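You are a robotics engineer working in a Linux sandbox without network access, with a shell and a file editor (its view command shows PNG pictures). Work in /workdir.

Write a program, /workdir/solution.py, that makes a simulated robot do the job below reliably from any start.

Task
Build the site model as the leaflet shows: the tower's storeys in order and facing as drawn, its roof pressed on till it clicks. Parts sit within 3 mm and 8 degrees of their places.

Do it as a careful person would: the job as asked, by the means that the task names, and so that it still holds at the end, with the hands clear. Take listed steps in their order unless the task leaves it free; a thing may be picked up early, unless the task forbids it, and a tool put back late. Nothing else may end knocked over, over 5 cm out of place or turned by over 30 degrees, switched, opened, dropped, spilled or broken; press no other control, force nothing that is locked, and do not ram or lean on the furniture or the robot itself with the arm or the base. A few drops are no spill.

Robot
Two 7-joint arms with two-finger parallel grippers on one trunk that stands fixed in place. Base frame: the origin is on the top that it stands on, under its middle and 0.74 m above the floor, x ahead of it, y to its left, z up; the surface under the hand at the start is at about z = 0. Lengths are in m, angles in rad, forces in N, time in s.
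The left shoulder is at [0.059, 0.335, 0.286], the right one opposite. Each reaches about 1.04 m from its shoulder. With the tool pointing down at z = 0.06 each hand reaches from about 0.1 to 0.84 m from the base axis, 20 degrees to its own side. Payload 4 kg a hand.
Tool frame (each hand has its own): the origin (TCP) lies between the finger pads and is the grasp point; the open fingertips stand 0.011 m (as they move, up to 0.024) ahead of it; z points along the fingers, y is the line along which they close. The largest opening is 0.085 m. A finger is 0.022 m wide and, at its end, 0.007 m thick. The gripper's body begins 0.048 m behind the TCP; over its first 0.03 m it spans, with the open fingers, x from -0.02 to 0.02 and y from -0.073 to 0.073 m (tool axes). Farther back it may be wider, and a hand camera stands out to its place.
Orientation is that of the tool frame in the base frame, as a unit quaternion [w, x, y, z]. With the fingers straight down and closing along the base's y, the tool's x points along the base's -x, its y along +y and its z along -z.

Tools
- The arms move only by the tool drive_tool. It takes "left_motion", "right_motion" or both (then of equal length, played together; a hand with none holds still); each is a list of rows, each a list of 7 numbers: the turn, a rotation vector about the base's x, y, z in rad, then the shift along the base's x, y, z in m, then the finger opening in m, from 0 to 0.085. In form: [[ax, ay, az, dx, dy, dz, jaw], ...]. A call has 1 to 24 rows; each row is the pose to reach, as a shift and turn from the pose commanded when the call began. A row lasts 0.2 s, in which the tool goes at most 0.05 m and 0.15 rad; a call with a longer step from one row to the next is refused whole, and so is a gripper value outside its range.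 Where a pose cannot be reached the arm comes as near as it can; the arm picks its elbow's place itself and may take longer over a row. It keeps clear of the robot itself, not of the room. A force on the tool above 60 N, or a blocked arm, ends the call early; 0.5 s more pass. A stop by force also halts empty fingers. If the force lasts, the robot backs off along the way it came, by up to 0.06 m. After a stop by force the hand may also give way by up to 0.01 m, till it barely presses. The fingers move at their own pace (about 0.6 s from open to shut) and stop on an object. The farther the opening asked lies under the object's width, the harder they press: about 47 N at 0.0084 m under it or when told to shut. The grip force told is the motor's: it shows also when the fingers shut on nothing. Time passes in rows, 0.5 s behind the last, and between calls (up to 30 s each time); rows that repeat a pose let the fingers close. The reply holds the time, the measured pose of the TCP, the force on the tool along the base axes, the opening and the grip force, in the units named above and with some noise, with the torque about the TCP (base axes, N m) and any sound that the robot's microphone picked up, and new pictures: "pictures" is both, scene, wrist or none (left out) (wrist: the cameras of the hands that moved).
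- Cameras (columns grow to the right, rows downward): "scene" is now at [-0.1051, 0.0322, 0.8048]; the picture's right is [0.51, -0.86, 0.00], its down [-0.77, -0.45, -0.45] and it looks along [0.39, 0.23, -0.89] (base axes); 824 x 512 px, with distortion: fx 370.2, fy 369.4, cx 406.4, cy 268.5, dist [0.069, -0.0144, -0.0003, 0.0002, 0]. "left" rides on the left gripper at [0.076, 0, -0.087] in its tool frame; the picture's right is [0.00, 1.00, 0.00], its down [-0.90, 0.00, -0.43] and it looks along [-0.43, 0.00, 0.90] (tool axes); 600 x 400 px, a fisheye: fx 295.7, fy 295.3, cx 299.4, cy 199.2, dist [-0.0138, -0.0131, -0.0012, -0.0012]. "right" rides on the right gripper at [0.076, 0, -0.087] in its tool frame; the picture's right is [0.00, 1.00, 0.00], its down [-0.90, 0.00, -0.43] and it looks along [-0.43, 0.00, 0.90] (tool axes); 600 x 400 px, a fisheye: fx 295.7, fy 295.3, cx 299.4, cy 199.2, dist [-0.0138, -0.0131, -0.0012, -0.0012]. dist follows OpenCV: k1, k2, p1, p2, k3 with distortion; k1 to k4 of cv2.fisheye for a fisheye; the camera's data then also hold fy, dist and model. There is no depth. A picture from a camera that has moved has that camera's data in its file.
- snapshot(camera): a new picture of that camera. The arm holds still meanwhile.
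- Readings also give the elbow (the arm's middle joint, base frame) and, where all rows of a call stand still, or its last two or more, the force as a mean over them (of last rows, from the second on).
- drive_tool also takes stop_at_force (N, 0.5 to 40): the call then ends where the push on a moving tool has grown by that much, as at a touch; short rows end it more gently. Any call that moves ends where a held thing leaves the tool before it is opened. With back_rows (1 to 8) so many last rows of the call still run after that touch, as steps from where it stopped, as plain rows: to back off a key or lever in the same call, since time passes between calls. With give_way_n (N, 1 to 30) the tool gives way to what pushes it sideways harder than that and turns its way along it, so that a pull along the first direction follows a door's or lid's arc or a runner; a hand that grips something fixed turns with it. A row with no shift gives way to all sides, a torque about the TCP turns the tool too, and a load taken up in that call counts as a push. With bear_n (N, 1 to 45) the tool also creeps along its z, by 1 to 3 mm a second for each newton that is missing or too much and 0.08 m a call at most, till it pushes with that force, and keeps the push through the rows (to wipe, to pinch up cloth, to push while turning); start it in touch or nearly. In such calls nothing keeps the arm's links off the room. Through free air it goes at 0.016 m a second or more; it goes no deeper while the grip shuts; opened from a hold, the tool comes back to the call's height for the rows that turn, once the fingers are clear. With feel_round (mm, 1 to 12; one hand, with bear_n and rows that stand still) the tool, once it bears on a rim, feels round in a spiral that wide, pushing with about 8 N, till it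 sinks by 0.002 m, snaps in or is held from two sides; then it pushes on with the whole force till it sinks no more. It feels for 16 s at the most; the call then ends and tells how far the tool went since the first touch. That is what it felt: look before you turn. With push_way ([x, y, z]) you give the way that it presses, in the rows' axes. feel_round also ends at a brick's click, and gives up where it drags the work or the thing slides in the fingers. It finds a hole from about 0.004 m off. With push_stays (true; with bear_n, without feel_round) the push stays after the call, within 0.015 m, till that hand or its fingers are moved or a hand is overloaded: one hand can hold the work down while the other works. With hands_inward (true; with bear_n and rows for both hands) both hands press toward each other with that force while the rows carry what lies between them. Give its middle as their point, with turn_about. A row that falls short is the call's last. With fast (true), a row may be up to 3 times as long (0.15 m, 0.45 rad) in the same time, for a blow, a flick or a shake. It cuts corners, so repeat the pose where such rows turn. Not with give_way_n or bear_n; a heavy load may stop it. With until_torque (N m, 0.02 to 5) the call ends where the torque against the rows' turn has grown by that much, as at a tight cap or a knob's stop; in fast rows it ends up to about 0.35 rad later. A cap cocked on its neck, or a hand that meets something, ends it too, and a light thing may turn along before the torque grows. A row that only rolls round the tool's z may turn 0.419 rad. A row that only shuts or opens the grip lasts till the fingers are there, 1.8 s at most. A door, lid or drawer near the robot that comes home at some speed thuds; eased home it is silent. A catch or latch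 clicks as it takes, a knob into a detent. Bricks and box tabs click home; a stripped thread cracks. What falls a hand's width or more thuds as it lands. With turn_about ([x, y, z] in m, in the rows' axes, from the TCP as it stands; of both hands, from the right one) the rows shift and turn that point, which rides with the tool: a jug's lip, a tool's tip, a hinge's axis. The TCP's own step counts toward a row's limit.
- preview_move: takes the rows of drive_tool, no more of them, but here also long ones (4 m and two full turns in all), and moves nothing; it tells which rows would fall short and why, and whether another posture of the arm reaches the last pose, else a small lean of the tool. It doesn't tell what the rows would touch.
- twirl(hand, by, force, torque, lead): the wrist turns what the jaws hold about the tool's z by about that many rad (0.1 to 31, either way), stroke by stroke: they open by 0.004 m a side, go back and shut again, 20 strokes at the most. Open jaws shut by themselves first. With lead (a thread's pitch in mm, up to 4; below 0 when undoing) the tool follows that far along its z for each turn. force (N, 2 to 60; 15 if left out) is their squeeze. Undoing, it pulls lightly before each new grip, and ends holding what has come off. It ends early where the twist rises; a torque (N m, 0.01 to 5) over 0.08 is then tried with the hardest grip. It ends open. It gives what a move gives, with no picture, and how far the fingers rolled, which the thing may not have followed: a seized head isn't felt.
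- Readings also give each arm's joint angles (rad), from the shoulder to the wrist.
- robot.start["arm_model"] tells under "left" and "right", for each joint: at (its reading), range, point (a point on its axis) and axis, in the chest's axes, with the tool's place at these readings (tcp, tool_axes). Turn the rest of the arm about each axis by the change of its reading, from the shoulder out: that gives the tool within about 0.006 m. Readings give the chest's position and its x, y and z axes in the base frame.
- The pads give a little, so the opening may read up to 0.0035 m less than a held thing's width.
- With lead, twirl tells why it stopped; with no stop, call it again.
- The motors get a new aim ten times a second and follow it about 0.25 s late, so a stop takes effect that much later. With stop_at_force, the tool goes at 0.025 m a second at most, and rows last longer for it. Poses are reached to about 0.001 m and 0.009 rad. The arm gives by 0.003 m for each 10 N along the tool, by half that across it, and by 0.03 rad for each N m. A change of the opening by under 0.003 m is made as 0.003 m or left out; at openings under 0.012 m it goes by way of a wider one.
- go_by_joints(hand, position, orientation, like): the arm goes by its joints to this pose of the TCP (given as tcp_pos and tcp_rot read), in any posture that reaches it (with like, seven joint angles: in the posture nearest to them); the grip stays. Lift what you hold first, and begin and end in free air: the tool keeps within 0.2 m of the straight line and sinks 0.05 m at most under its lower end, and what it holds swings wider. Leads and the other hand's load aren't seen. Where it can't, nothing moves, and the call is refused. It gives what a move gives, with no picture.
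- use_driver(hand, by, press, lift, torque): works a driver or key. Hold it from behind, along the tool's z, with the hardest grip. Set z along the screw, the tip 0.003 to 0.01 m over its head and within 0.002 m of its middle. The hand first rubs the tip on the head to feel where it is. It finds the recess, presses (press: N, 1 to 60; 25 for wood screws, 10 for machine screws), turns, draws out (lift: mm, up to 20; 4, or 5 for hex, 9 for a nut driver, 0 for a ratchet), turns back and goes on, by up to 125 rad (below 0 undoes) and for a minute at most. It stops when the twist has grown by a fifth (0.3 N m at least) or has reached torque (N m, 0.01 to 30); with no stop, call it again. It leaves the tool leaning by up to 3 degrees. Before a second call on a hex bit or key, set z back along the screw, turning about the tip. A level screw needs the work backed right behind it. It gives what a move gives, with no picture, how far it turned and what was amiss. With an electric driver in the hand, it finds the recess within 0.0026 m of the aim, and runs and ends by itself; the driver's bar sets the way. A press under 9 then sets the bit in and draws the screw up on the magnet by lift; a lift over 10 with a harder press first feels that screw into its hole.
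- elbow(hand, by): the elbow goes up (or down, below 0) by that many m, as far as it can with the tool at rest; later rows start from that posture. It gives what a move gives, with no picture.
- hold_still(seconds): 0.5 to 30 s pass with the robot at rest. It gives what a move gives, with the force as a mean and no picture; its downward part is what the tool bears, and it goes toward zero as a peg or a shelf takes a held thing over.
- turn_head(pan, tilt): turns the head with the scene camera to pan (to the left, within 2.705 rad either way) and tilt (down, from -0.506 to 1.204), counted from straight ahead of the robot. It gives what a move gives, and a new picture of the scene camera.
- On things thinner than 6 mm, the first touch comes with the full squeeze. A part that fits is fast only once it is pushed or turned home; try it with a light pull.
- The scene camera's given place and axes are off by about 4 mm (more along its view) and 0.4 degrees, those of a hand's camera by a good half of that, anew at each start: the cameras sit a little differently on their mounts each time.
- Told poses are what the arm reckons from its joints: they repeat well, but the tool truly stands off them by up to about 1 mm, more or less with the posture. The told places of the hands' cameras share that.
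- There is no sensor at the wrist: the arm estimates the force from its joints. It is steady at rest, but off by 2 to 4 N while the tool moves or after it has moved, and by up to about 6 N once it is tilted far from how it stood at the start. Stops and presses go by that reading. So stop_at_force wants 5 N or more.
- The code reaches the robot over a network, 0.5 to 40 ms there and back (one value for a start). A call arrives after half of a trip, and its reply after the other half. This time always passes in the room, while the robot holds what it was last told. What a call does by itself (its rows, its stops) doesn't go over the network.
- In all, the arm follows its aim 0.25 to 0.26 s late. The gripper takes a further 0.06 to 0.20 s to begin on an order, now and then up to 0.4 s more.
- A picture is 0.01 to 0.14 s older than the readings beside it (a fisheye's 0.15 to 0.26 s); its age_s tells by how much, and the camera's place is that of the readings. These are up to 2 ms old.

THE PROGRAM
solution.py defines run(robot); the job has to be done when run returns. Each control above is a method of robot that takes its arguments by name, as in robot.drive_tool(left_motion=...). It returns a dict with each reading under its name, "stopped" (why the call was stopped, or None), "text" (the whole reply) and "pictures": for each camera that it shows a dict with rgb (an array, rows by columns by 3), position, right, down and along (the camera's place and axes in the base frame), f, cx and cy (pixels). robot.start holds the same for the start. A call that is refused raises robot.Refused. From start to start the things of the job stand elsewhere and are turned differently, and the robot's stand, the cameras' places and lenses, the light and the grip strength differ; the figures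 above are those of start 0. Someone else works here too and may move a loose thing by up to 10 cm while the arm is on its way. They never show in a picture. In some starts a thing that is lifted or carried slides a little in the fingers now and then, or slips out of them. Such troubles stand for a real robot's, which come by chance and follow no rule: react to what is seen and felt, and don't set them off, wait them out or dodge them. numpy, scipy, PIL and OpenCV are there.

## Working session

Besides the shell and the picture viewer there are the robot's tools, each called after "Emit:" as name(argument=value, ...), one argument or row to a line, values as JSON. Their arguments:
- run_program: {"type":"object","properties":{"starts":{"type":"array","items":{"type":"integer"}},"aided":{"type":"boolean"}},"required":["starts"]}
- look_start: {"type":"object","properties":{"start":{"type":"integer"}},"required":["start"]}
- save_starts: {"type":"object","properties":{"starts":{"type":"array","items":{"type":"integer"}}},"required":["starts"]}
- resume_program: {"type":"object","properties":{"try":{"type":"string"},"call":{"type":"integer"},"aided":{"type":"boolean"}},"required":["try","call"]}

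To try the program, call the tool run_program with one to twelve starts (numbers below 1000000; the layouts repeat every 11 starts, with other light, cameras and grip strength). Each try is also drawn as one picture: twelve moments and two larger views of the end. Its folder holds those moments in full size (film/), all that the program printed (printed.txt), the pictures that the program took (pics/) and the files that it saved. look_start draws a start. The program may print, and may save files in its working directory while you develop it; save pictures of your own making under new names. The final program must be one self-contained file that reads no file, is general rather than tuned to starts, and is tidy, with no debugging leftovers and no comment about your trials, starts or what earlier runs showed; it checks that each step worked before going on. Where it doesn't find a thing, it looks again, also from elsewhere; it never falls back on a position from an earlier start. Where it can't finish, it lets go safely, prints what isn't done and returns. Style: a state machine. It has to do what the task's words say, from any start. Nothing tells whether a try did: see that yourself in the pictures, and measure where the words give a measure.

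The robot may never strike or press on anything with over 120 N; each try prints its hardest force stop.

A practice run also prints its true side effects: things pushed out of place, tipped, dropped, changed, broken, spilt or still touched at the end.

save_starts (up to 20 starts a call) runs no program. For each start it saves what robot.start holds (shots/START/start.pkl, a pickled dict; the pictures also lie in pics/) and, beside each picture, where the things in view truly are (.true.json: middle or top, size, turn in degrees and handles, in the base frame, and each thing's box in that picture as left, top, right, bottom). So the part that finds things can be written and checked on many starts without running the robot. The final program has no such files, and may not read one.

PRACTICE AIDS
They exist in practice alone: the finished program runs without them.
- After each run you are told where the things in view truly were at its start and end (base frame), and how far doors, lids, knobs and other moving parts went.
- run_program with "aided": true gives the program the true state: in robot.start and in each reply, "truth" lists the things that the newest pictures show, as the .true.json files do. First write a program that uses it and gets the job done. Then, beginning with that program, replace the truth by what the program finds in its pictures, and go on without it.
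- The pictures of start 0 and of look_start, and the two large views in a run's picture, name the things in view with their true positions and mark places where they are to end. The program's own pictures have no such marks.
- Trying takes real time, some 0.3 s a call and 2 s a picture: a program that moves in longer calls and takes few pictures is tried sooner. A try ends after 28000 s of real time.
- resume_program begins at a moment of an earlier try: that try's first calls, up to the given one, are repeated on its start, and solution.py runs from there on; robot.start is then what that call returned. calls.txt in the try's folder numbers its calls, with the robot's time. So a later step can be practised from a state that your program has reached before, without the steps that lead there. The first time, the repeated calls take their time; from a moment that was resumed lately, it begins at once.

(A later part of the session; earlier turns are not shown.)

View /workdir/v/sc0.png

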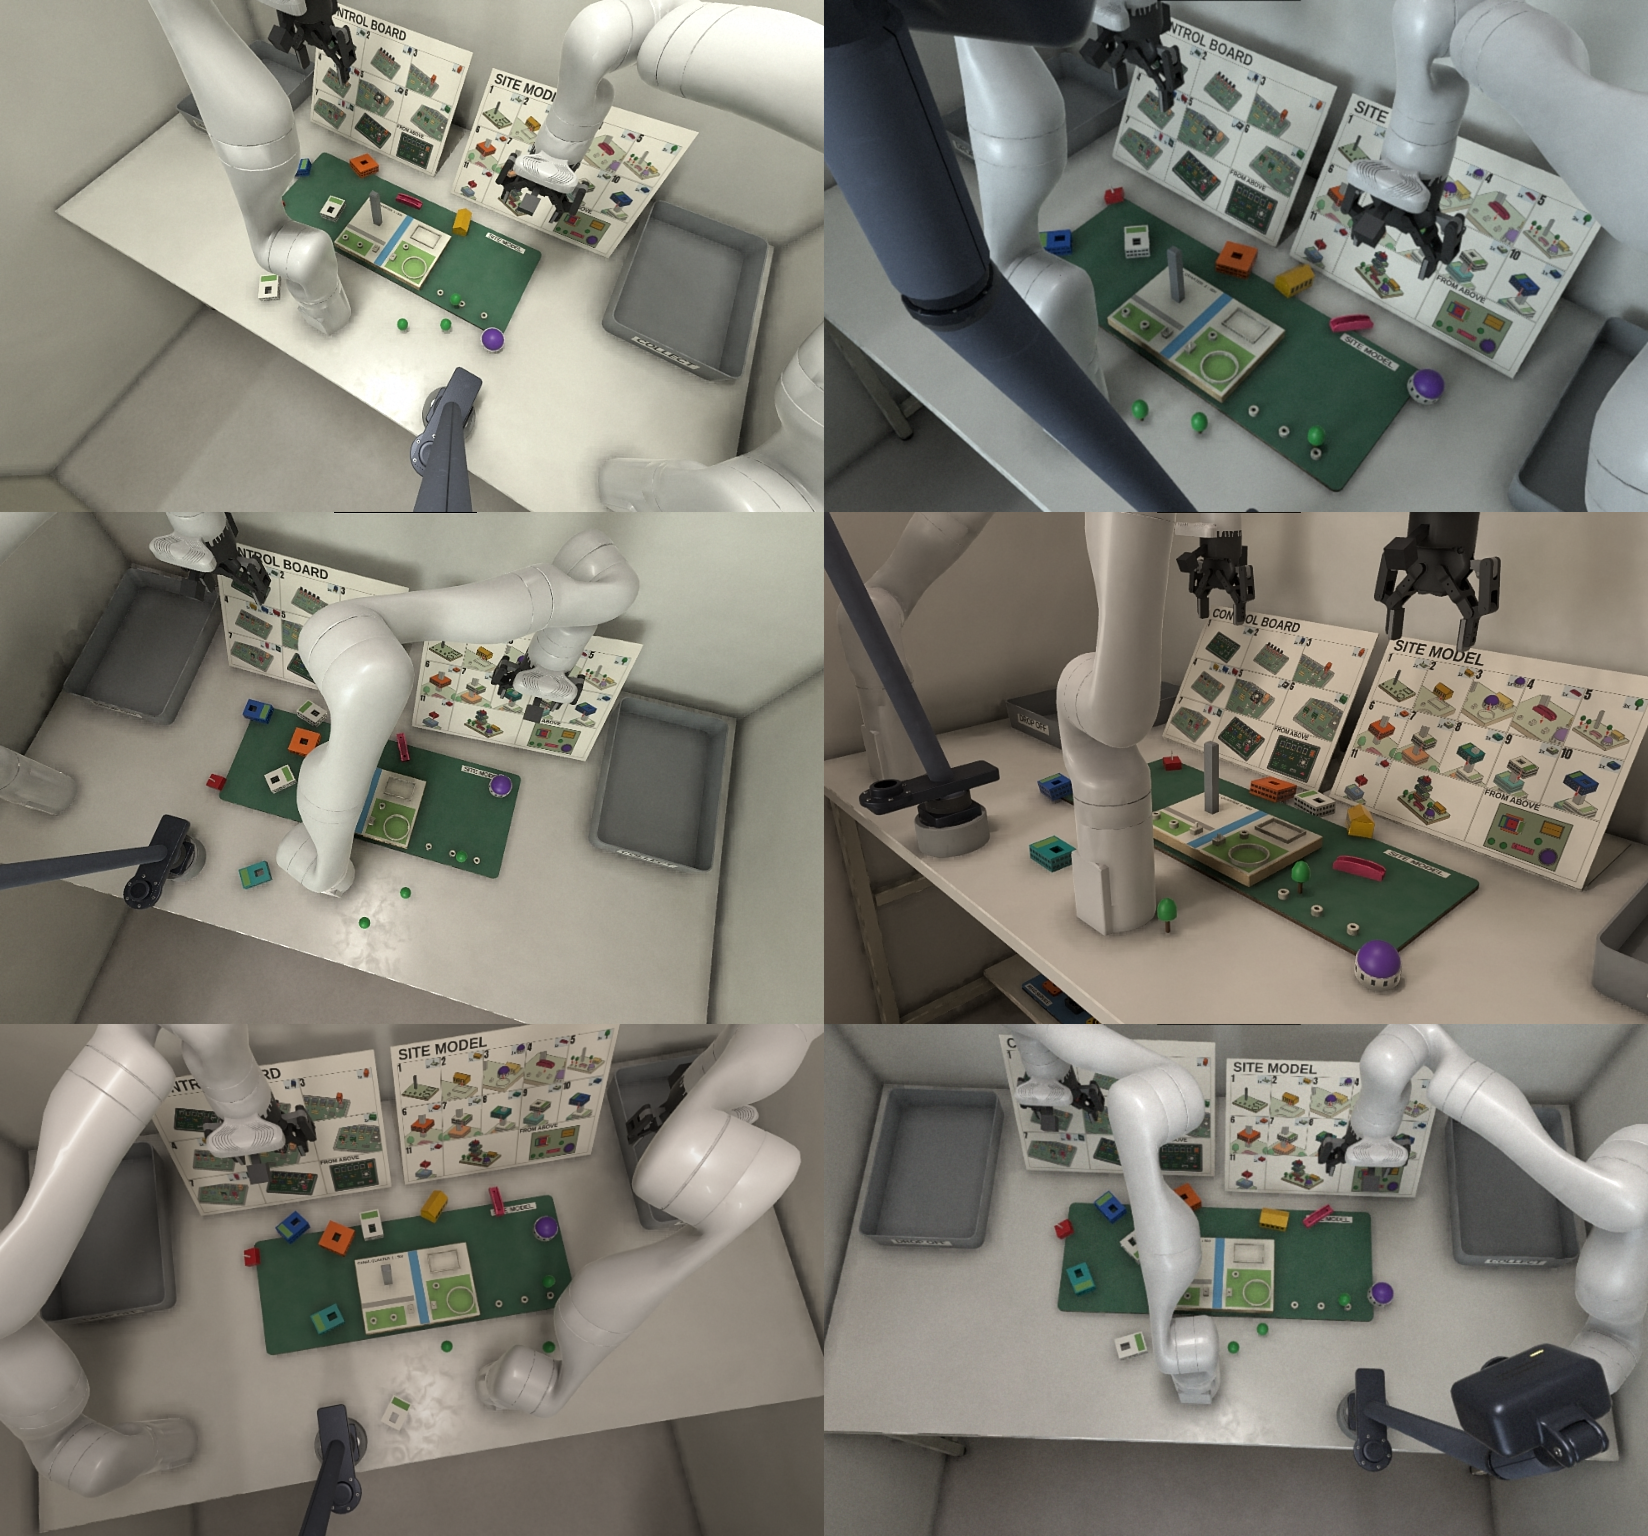

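View /workdir/v/sc1.png

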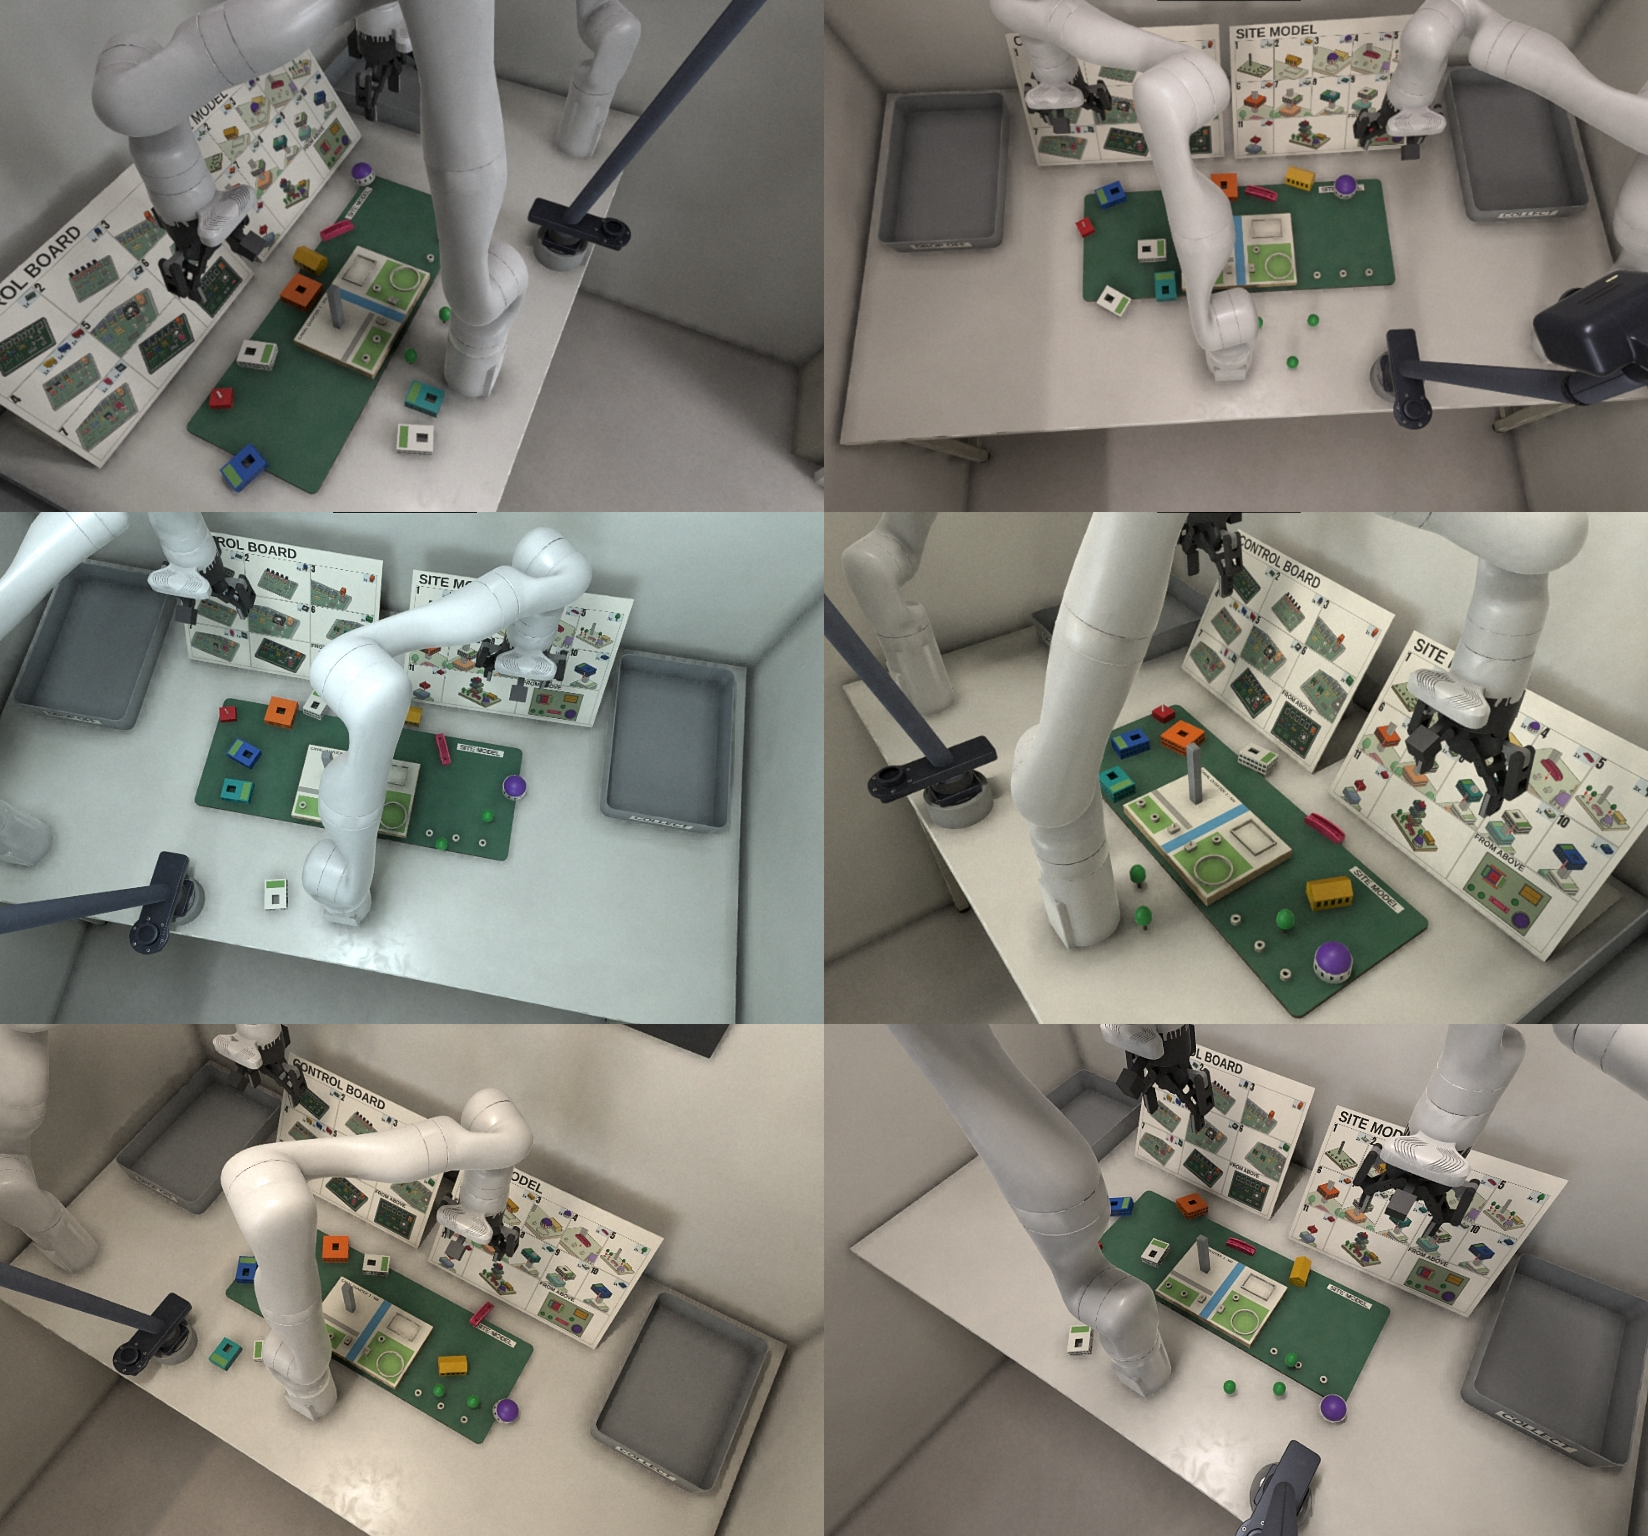

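```bash
cd /workdir; mkdir -p dev; cat > dev/base.py <<'EOF'
import numpy as np, cv2, pickle
from scipy.spatial.transform import Rotation as Rot
def quat2R(q): return Rot.from_quat([q[1],q[2],q[3],q[0]]).as_matrix()
def R2quat(R):
    q=Rot.from_matrix(R).as_quat(); return [q[3],q[0],q[1],q[2]]
def Rz(a): return Rot.from_rotvec([0,0,a]).as_matrix()
def Ry(a): return Rot.from_rotvec([0,a,0]).as_matrix()
def Rx(a): return Rot.from_rotvec([a,0,0]).as_matrix()
DOWN=np.diag([-1.,1,-1])
CAM_P=np.array([0.076,0,-0.087]); CAM_A=np.array([-0.43,0,0.9028]); 
class B:
    def __init__(s,robot): s.r=robot; s.last=robot.start; s.jaw={'left':0.085,'right':0.085}; s.log=[]
    def pose(s,h): return np.array(s.last[h+'_tcp_pos']),quat2R(s.last[h+'_tcp_rot'])
    def move(s,h,p=None,R=None,jaw=None,step=0.045,hold=0,**kw):
        p0,R0=s.pose(h)
        if p is None: p=p0
        if R is None: R=R0
        if jaw is not None: s.jaw[h]=jaw
        d=np.array(p)-p0; w=Rot.from_matrix(R@R0.T).as_rotvec()
        n=max(1,int(np.ceil(max(np.linalg.norm(d)/step,np.linalg.norm(w)/0.14))))
        done=0
        while done<n:
            m=min(24-hold,n-done)
            rows=[[*map(float,w*k/n),*map(float,d*k/n),s.jaw[h]] for k in range(1,m+1)]
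            rows+= [rows[-1]]*hold
            s.last=s.r.drive_tool(**{h+'_motion':rows},**kw); done+=m
            if s.last['stopped']: print('STOP',s.last['stopped']); break
        p1,R1=s.pose(h)
        e=np.linalg.norm(p1-p); 
        if e>0.003: print('short',h,np.round(p,3),np.round(p1,3),s.last['text'][:300])
        return s.last
    def snap(s,c,tag=''):
        r=s.r.snapshot(camera=c); s.log.append((tag,c,r)); return r
    def save(s,name='log.pkl'): pickle.dump(s.log,open(name,'wb'))
EOF
cat dev/base.py > solution.py; cat >> solution.py <<'EOF'
def run(robot):
    b=B(robot)
    T={o['name']:o for o in robot.start['truth']} if isinstance(robot.start['truth'],list) else robot.start['truth']
    print(T.keys())
    L=T['site model leaflet']['centre']
    h='right'
    R=Ry(-np.radians(35))@DOWN
    # camera facing leaflet
    def cam_at(c,R): return np.array(c)-R@CAM_P
    b.move(h,[0.33,L[1],0.30])
    r=b.move(h,cam_at([L[0]-0.27,L[1],0.24],R),R); print(r['text'])
    r=b.snap(h); print(r['text'])
    for z,x in ((0.24,-0.19),(0.15,-0.235)):
        for dy in (-0.13,0,0.13):
            b.move(h,cam_at([L[0]+x,L[1]+dy,z],R),R); b.snap(h)
    b.move(h,[0.33,L[1],0.30],DOWN)
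    b.save()
EOF
```

```text
(no output)
```

Emit:
run_program(
  starts=[3],
  aided=true,
)

```text
start 3: the program ran to its end; ended at 18 s after 16 calls; force stops 0; side effects: none; picture: runs/003_start3/film.png
truly, at the start (base frame, m): orange storey block middle [0.466, -0.235, 0.016], turned 94.0 degrees; white storey block middle [0.247, -0.12, 0.019], turned 61.0 degrees; teal storey block middle [0.073, -0.155, 0.011], turned 89.0 degrees; white storey block middle [0.477, -0.317, 0.011], turned 78.0 degrees; blue storey block middle [0.202, 0.038, 0.017], turned 79.0 degrees; market hall middle [0.459, -0.421, 0.025], turned -139.0 degrees; planetarium dome middle [0.182, -0.639, 0.025], turned -158.0 degrees; foot bridge middle [0.349, -0.497, 0.017], turned -74.0 degrees; model tree middle [0.074, -0.407, 0.024], turned 118.0 degrees; model tree middle [0.118, -0.218, 0.024], turned 131.0 degrees; model tree middle [0.248, -0.474, 0.032], turned 157.0 degrees; tower roof middle [0.421, -0.018, 0.025], turned -120.0 degrees; control board leaflet middle [0.622, -0.075, 0.133], turned -90.0 degrees; site model leaflet middle [0.624, -0.519, 0.133], turned -90.0 degrees; site plate middle [0.286, -0.3, 0.077], turned -90.0 degrees; model kit board middle [0.323, -0.3, 0.009], turned -90.0 degrees
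truly, at the end (base frame, m): orange storey block middle [0.466, -0.235, 0.016], turned 94.0 degrees; white storey block middle [0.247, -0.12, 0.019], turned 61.0 degrees; teal storey block middle [0.073, -0.155, 0.011], turned 89.0 degrees; white storey block middle [0.477, -0.317, 0.011], turned 78.0 degrees; blue storey block middle [0.202, 0.038, 0.017], turned 79.0 degrees; market hall middle [0.459, -0.421, 0.025], turned -139.0 degrees; planetarium dome middle [0.182, -0.639, 0.025], turned -158.0 degrees; foot bridge middle [0.349, -0.497, 0.017], turned -74.0 degrees; model tree middle [0.074, -0.407, 0.024], turned 118.0 degrees; model tree middle [0.118, -0.218, 0.024], turned 131.0 degrees; model tree middle [0.248, -0.474, 0.032], turned 157.0 degrees; tower roof middle [0.421, -0.018, 0.025], turned -120.0 degrees; control board leaflet middle [0.622, -0.075, 0.133], turned -90.0 degrees; site plate middle [0.286, -0.3, 0.077], turned -90.0 degrees; site model leaflet middle [0.624, -0.519, 0.133], turned -90.0 degrees; model kit board middle [0.323, -0.3, 0.009], turned -90.0 degrees
dict_keys(['orange storey block', 'white storey block', 'teal storey block', 'blue storey block', 'market hall', 'planetarium dome', 'foot bridge', 'model tree', 'tower roof', 'control board leaflet', 'site model leaflet', 'site plate', 'model kit board'])
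time: 2.8
left_tcp_pos: [0.5426, -0.0263, 0.2805]
left_tcp_rot: [0.0, -0.001, 1.0, 0.0]
left_contact_force: [-0.1, 0.0, 0.0]
left_torque: [-0.01, -0.02, -0.01]
left_opening: 0.0853
left_grip_force: 0.1
left_joint angles: [0.552, 0.757, -0.213, 0.834, 0.145, 1.56, 2.431]
left_elbow: [0.308, 0.184, 0.5921]
right_tcp_pos: [0.4663, -0.5194, 0.2127]
right_tcp_rot: [0.297, 0.0, 0.955, 0.0]
right_contact_force: [0.8, 0.0, -1.2]
right_torque: [0.04, 0.05, -0.05]
right_opening: 0.0853
right_grip_force: 0.1
right_joint angles: [-0.567, 0.201, 0.145, 2.197, -1.031, 0.475, -1.564]
right_elbow: [0.1279, -0.38, 0.6982]
right joints allow a turn about the tool's z of: [1.571, -6.283]
chest position: [-0.0, 0.0, 0.2859]
chest axes: [[1.0, 0.0, 0.0], [0.0, 1.0, 0.0], [0.0, 0.0, 1.0]]
taken
```

```bash
cd /workdir; ls -R runs/003_start3; cat runs/003_start3/calls.txt | cut -c1-200
```

```text
runs/003_start3:
calls.txt
film
film.png
log.pkl
pics
printed.txt
solution.py

runs/003_start3/film:
00_0s.png
01_0s.png
02_6s.png
03_6s.png
04_6s.png
05_12s.png
06_12s.png
07_18s.png
08_18s.png
09_18s.png
10_18s.png
11_18s.png

runs/003_start3/pics:
000_left.json
000_left.png
000_right.json
000_right.png
000_scene.json
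000_scene.png
003_right.json
003_right.png
005_right.json
005_right.png
008_right.json
008_right.png
010_right.json
010_right.png
012_right.json
012_right.png
015_right.json
015_right.png
017_right.json
017_right.png
1 1.0 s drive_tool
2 2.8 s drive_tool
3 2.9 s snapshot
4 4.4 s drive_tool
5 4.4 s snapshot
6 6.3 s drive_tool
7 6.3 s snapshot
8 7.5 s drive_tool
9 7.5 s snapshot
10 10.3 s drive_tool
11 10.3 s snapshot
12 12.4 s drive_tool
13 12.4 s snapshot
14 13.6 s drive_tool
15 13.7 s snapshot
16 17.6 s drive_tool
```

View /workdir/runs/003_start3/film.png

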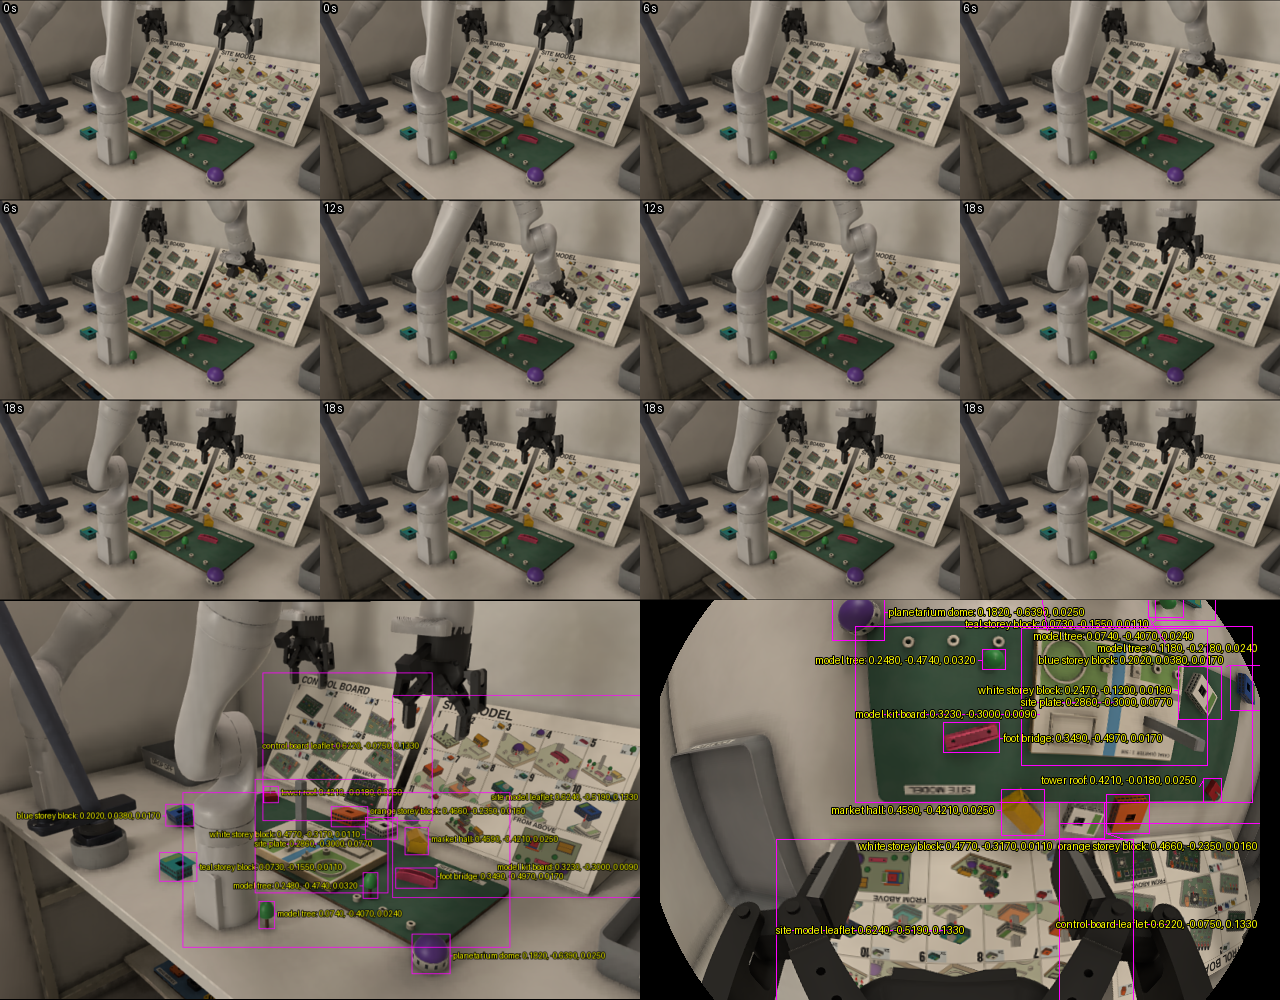

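```bash
cd /workdir; python3 -c "
import cv2,numpy as np
ims=[cv2.imread(f'runs/003_start3/pics/{i:03d}_right.png')[::-1,::-1] for i in (10,8,5,17,15,12)]
cv2.imwrite('v/a.png',np.vstack([np.hstack(ims[:3]),np.hstack(ims[3:])]))
cv2.imwrite('v/b.png',cv2.resize(cv2.imread(f'runs/003_start3/pics/003_right.png')[::-1,::-1],None,fx=2.5,fy=2.5,interpolation=cv2.INTER_CUBIC))
"
```

```text
(no output)
```

View /workdir/v/a.png

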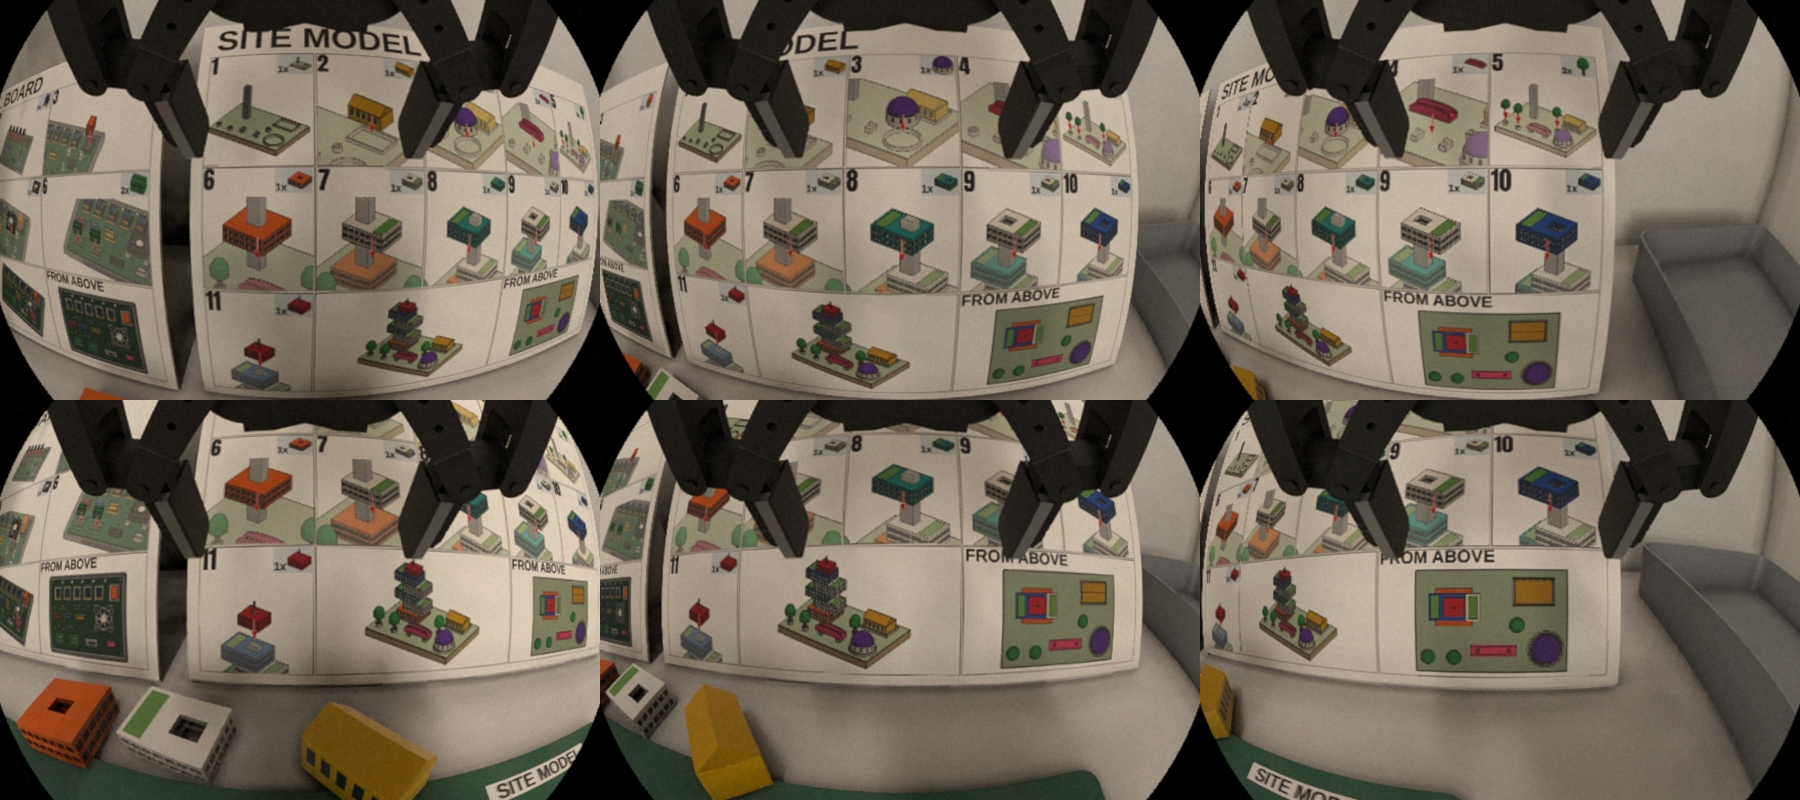

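```bash
cd /workdir; cat > dev/cam.py <<'EOF'
import numpy as np, cv2, json, pickle
def load(path):
    c=json.load(open(path+'.json')); c['rgb']=cv2.imread(path+'.png')[:,:,::-1].copy(); return c
def proj(c,P):
    P=np.asarray(P,float); A=np.array([c['right'],c['down'],c['along']]); q=(P-np.array(c['position']))@A.T
    d=np.array(c['dist'],float)
    if c['model']=='fisheye':
        r=np.hypot(q[...,0],q[...,1])+1e-12; t=np.arctan2(r,q[...,2]); t2=t*t
        td=t*(1+t2*(d[0]+t2*(d[1]+t2*(d[2]+t2*d[3]))))
        x=q[...,0]/r*td; y=q[...,1]/r*td
        x=np.where(t>1.35,1e3,x)
    else:
        x=q[...,0]/q[...,2]; y=q[...,1]/q[...,2]; r2=x*x+y*y; k=1+r2*(d[0]+r2*(d[1]+r2*d[4]))
        x,y=x*k+2*d[2]*x*y+d[3]*(r2+2*x*x), y*k+d[2]*(r2+2*y*y)+2*d[3]*x*y
    return np.stack([c['f']*x+c['cx'],c['fy']*y+c['cy']],-1)
def rays(c,uv):
    uv=np.asarray(uv,float); d=np.array(c['dist'],float)
    x=(uv[...,0]-c['cx'])/c['f']; y=(uv[...,1]-c['cy'])/c['fy']
    if c['model']=='fisheye':
        td=np.hypot(x,y)+1e-12; t=td.copy()
        for _ in range(10):
            t2=t*t; t=td/(1+t2*(d[0]+t2*(d[1]+t2*(d[2]+t2*d[3]))))
        q=np.stack([x/td*np.sin(t),y/td*np.sin(t),np.cos(t)],-1)
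    else:
        x0,y0=x,y
        for _ in range(10):
            r2=x*x+y*y; k=1+r2*(d[0]+r2*(d[1]+r2*d[4]))
            x,y=(x0-2*d[2]*x*y-d[3]*(r2+2*x*x))/k,(y0-d[2]*(r2+2*y*y)-2*d[3]*x*y)/k
        q=np.stack([x,y,np.ones_like(x)],-1); q/=np.linalg.norm(q,axis=-1,keepdims=True)
    return q@np.array([c['right'],c['down'],c['along']])
def tri(obs):
    A=np.zeros((3,3)); b=np.zeros(3)
    for c,uv in obs:
        d=rays(c,uv); M=np.eye(3)-np.outer(d,d); A+=M; b+=M@np.array(c['position'])
    return np.linalg.solve(A,b)
def onz(c,uv,z):
    d=rays(c,uv); p=np.array(c['position']); return p+d*((z-p[2])/d[...,2])[...,None]
def warp(c,o,u,v,w,h,res):
    i,j=np.meshgrid(np.arange(int(w/res))*res,np.arange(int(h/res))*res)
    P=np.array(o)+i[...,None]*np.array(u)+j[...,None]*np.array(v)
    m=proj(c,P).astype(np.float32)
    return cv2.remap(c['rgb'],m[...,0],m[...,1],cv2.INTER_CUBIC)
def ortho(c,x0,x1,y0,y1,z,res):
    # up = +x, left = +y
    return warp(c,[x1,y1,z],[0,-1,0],[-1,0,0],y1-y0,x1-x0,res)
def wr(n,im): cv2.imwrite('/workdir/v/'+n+'.png',np.ascontiguousarray(im[:,:,::-1]))
EOF
cat > /tmp/a.py <<'EOF'
import sys; sys.path.insert(0,'/workdir/dev')
from cam import *
C={i:load(f'runs/003_start3/pics/{i:03d}_right') for i in (10,8,5,17,15,12)}
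# leaflet plane guess
a=np.radians(28)
up=np.array([np.sin(a),0,np.cos(a)])
o=np.array([0.624-0.0965,-0.519+0.21,0])+up*0.30
ims=[warp(C[i],o,[0,-1,0],-up,0.42,0.30,0.00025) for i in (10,8,5,17,15,12)]
W=ims[0].shape[1];H=ims[0].shape[0]
out=np.zeros_like(ims[0])
xs=[0,int(W*.4),int(W*.6),W]
for k in range(3):
    out[:int(H*.68),xs[k]:xs[k+1]]=ims[k][:int(H*.68),xs[k]:xs[k+1]]
    out[int(H*.68):,xs[k]:xs[k+1]]=ims[k+3][int(H*.68):,xs[k]:xs[k+1]]
wr('a',np.clip(out*1.4,0,255).astype(np.uint8))
EOF
python3 /tmp/a.py
```

```text
(no output)
```

View /workdir/v/a.png

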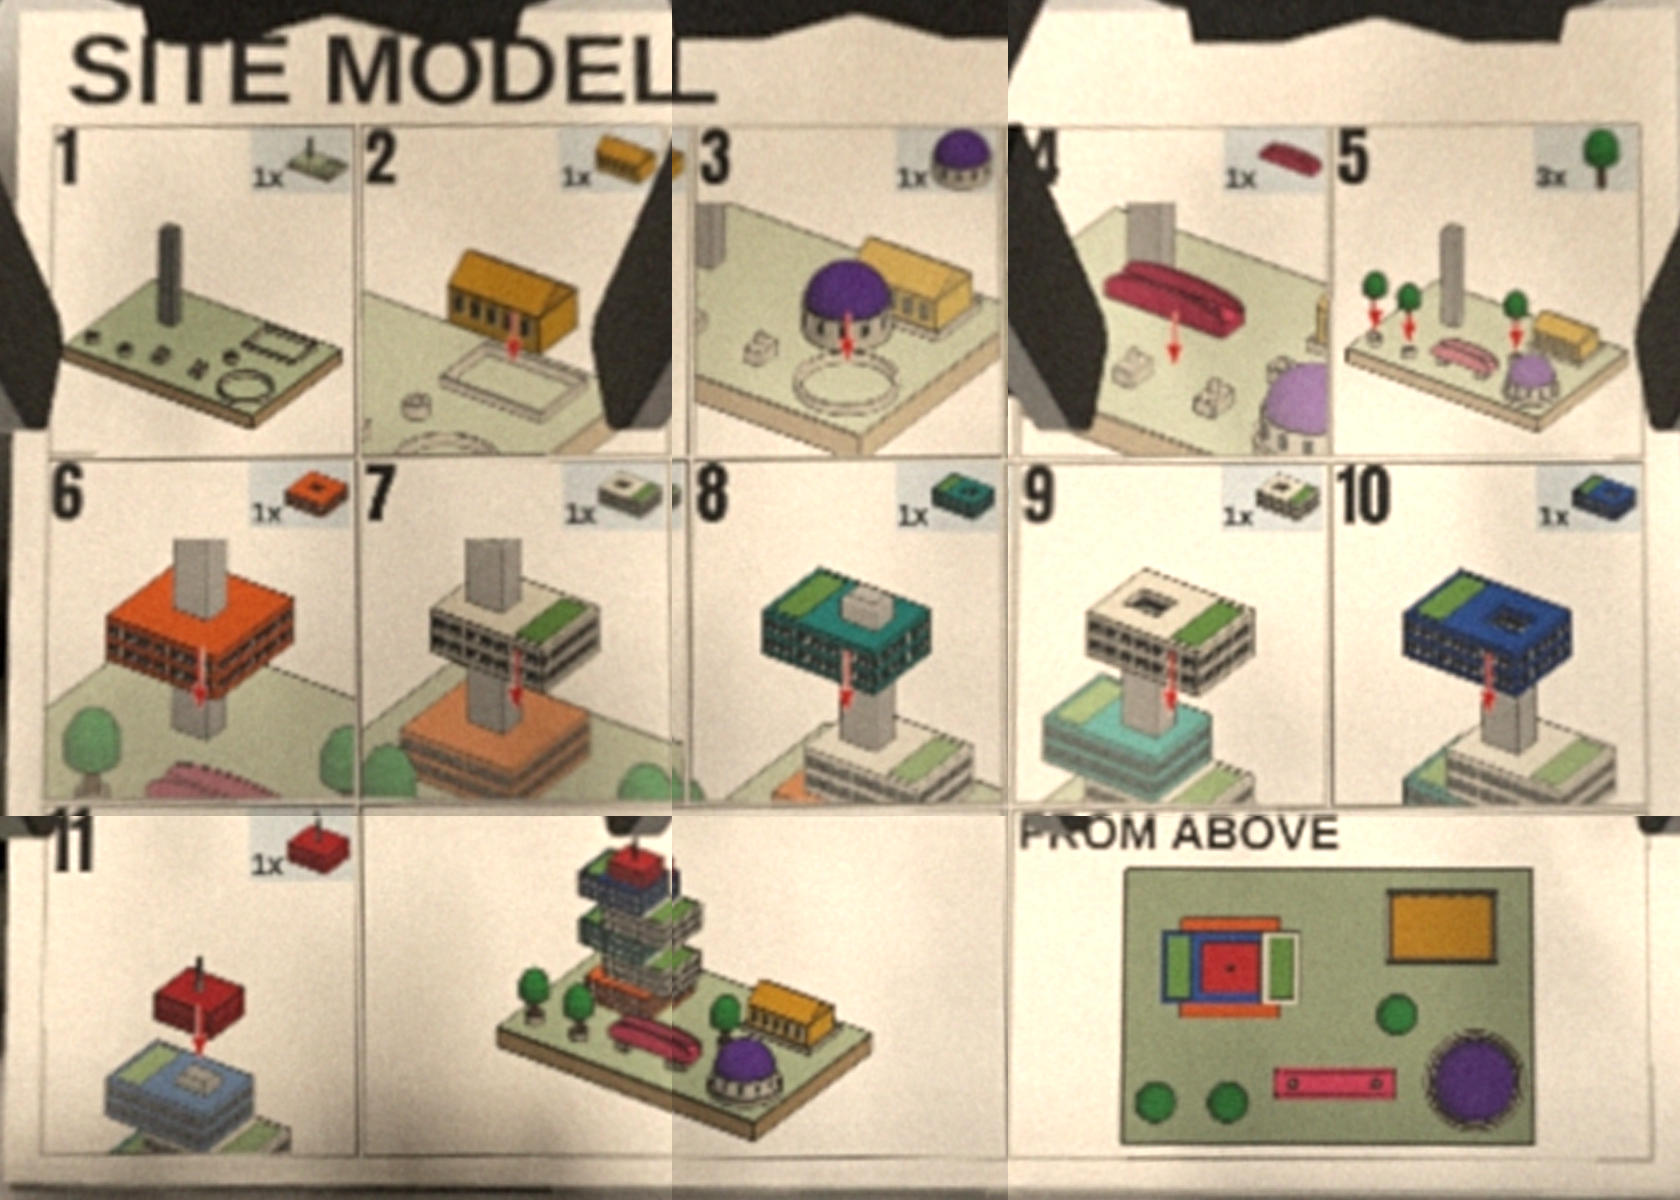

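```bash
cd /workdir; cat > /tmp/a.py <<'EOF'
import sys; sys.path.insert(0,'/workdir/dev')
from cam import *
ims=[]
for s in range(20):
    T=json.load(open(f'shots/{s}/pics/000_scene.true.json'))['things']
    L=[o for o in T if o['name']=='site model leaflet'][0]
    a=np.radians(28); yw=np.radians(L['yaw']+90)
    fx=np.array([np.cos(yw),np.sin(yw),0]); fy=np.array([-np.sin(yw),np.cos(yw),0])
    up=np.sin(a)*fx+np.array([0,0,np.cos(a)])
    o=np.array([*L['centre'][:2],0])-0.0965*fx+0.21*fy+up*0.19
    ims.append(np.vstack([warp(load(f'shots/{s}/pics/000_{c}'),o,-fy,-up,0.42,0.11,0.001) for c in ('scene','right')]))
wr('a',np.vstack([np.hstack(ims[k:k+4]) for k in range(0,20,4)]))
EOF
python3 /tmp/a.py
cat dev/base.py > solution.py; cat >> solution.py <<'EOF'
def run(robot):
    b=B(robot)
    T=robot.start['truth']
    P=[o for o in T if o['name']=='site plate'][0]['centre']
    h='right'
    def look(t,dist,yaw=0,pitch=0):
        R=Rz(np.radians(yaw))@Ry(-np.radians(pitch))@DOWN
        a=R@np.array([-0.2,0,0.98])
        c=np.array(t)-a*dist
        p=c-R@CAM_P
        b.move(h,p,R,hold=2); b.snap(h)
        print(np.round(p,3),b.last.get("right joints allow a turn about the tool's z of"),b.last['right_joint angles'])
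    b.move(h,[0.35,P[1]-0.2,0.30])
    look([P[0],P[1]-0.06,0.024],0.2)
    look([P[0]+0.04,P[1]-0.07,0.024],0.15)
    look([P[0]-0.04,P[1]-0.07,0.024],0.15)
    look([P[0]-0.04,P[1]-0.07,0.024],0.15,yaw=60)
    look([P[0]-0.04,P[1]-0.04,0.024],0.17,yaw=90,pitch=15)
    look([P[0]+0.02,P[1]+0.06,0.146],0.16,yaw=90,pitch=25)
    look([P[0]+0.02,P[1]+0.06,0.146],0.16,yaw=90,pitch=0)
    look([P[0]+0.02,P[1]+0.06,0.146],0.16,yaw=0,pitch=0)
    look([P[0]+0.0,P[1]+0.0,0.024],0.30,yaw=0,pitch=-10)
    look([P[0]+0.0,P[1]+0.0,0.024],0.30,yaw=180-1,pitch=-10)
    b.move(h,[0.35,P[1],0.30],Rz(1.5)@DOWN)
    for o in T:
        if o['name'] in ('foot bridge','market hall','planetarium dome','tower roof','orange storey block') or o['name'][:5]=='white' or (o['name']=='model tree' and o['centre'][0]>0.2):
            c=o['centre']
            print(o['name'])
            b.move(h,[b.pose(h)[0][0],b.pose(h)[0][1],0.2])
            b.move(h,[c[0],c[1],0.2],DOWN)
            look(c,0.16)
    b.move(h,[b.pose(h)[0][0],b.pose(h)[0][1],0.25])
    b.save()
EOF
```

```text
(no output)
```

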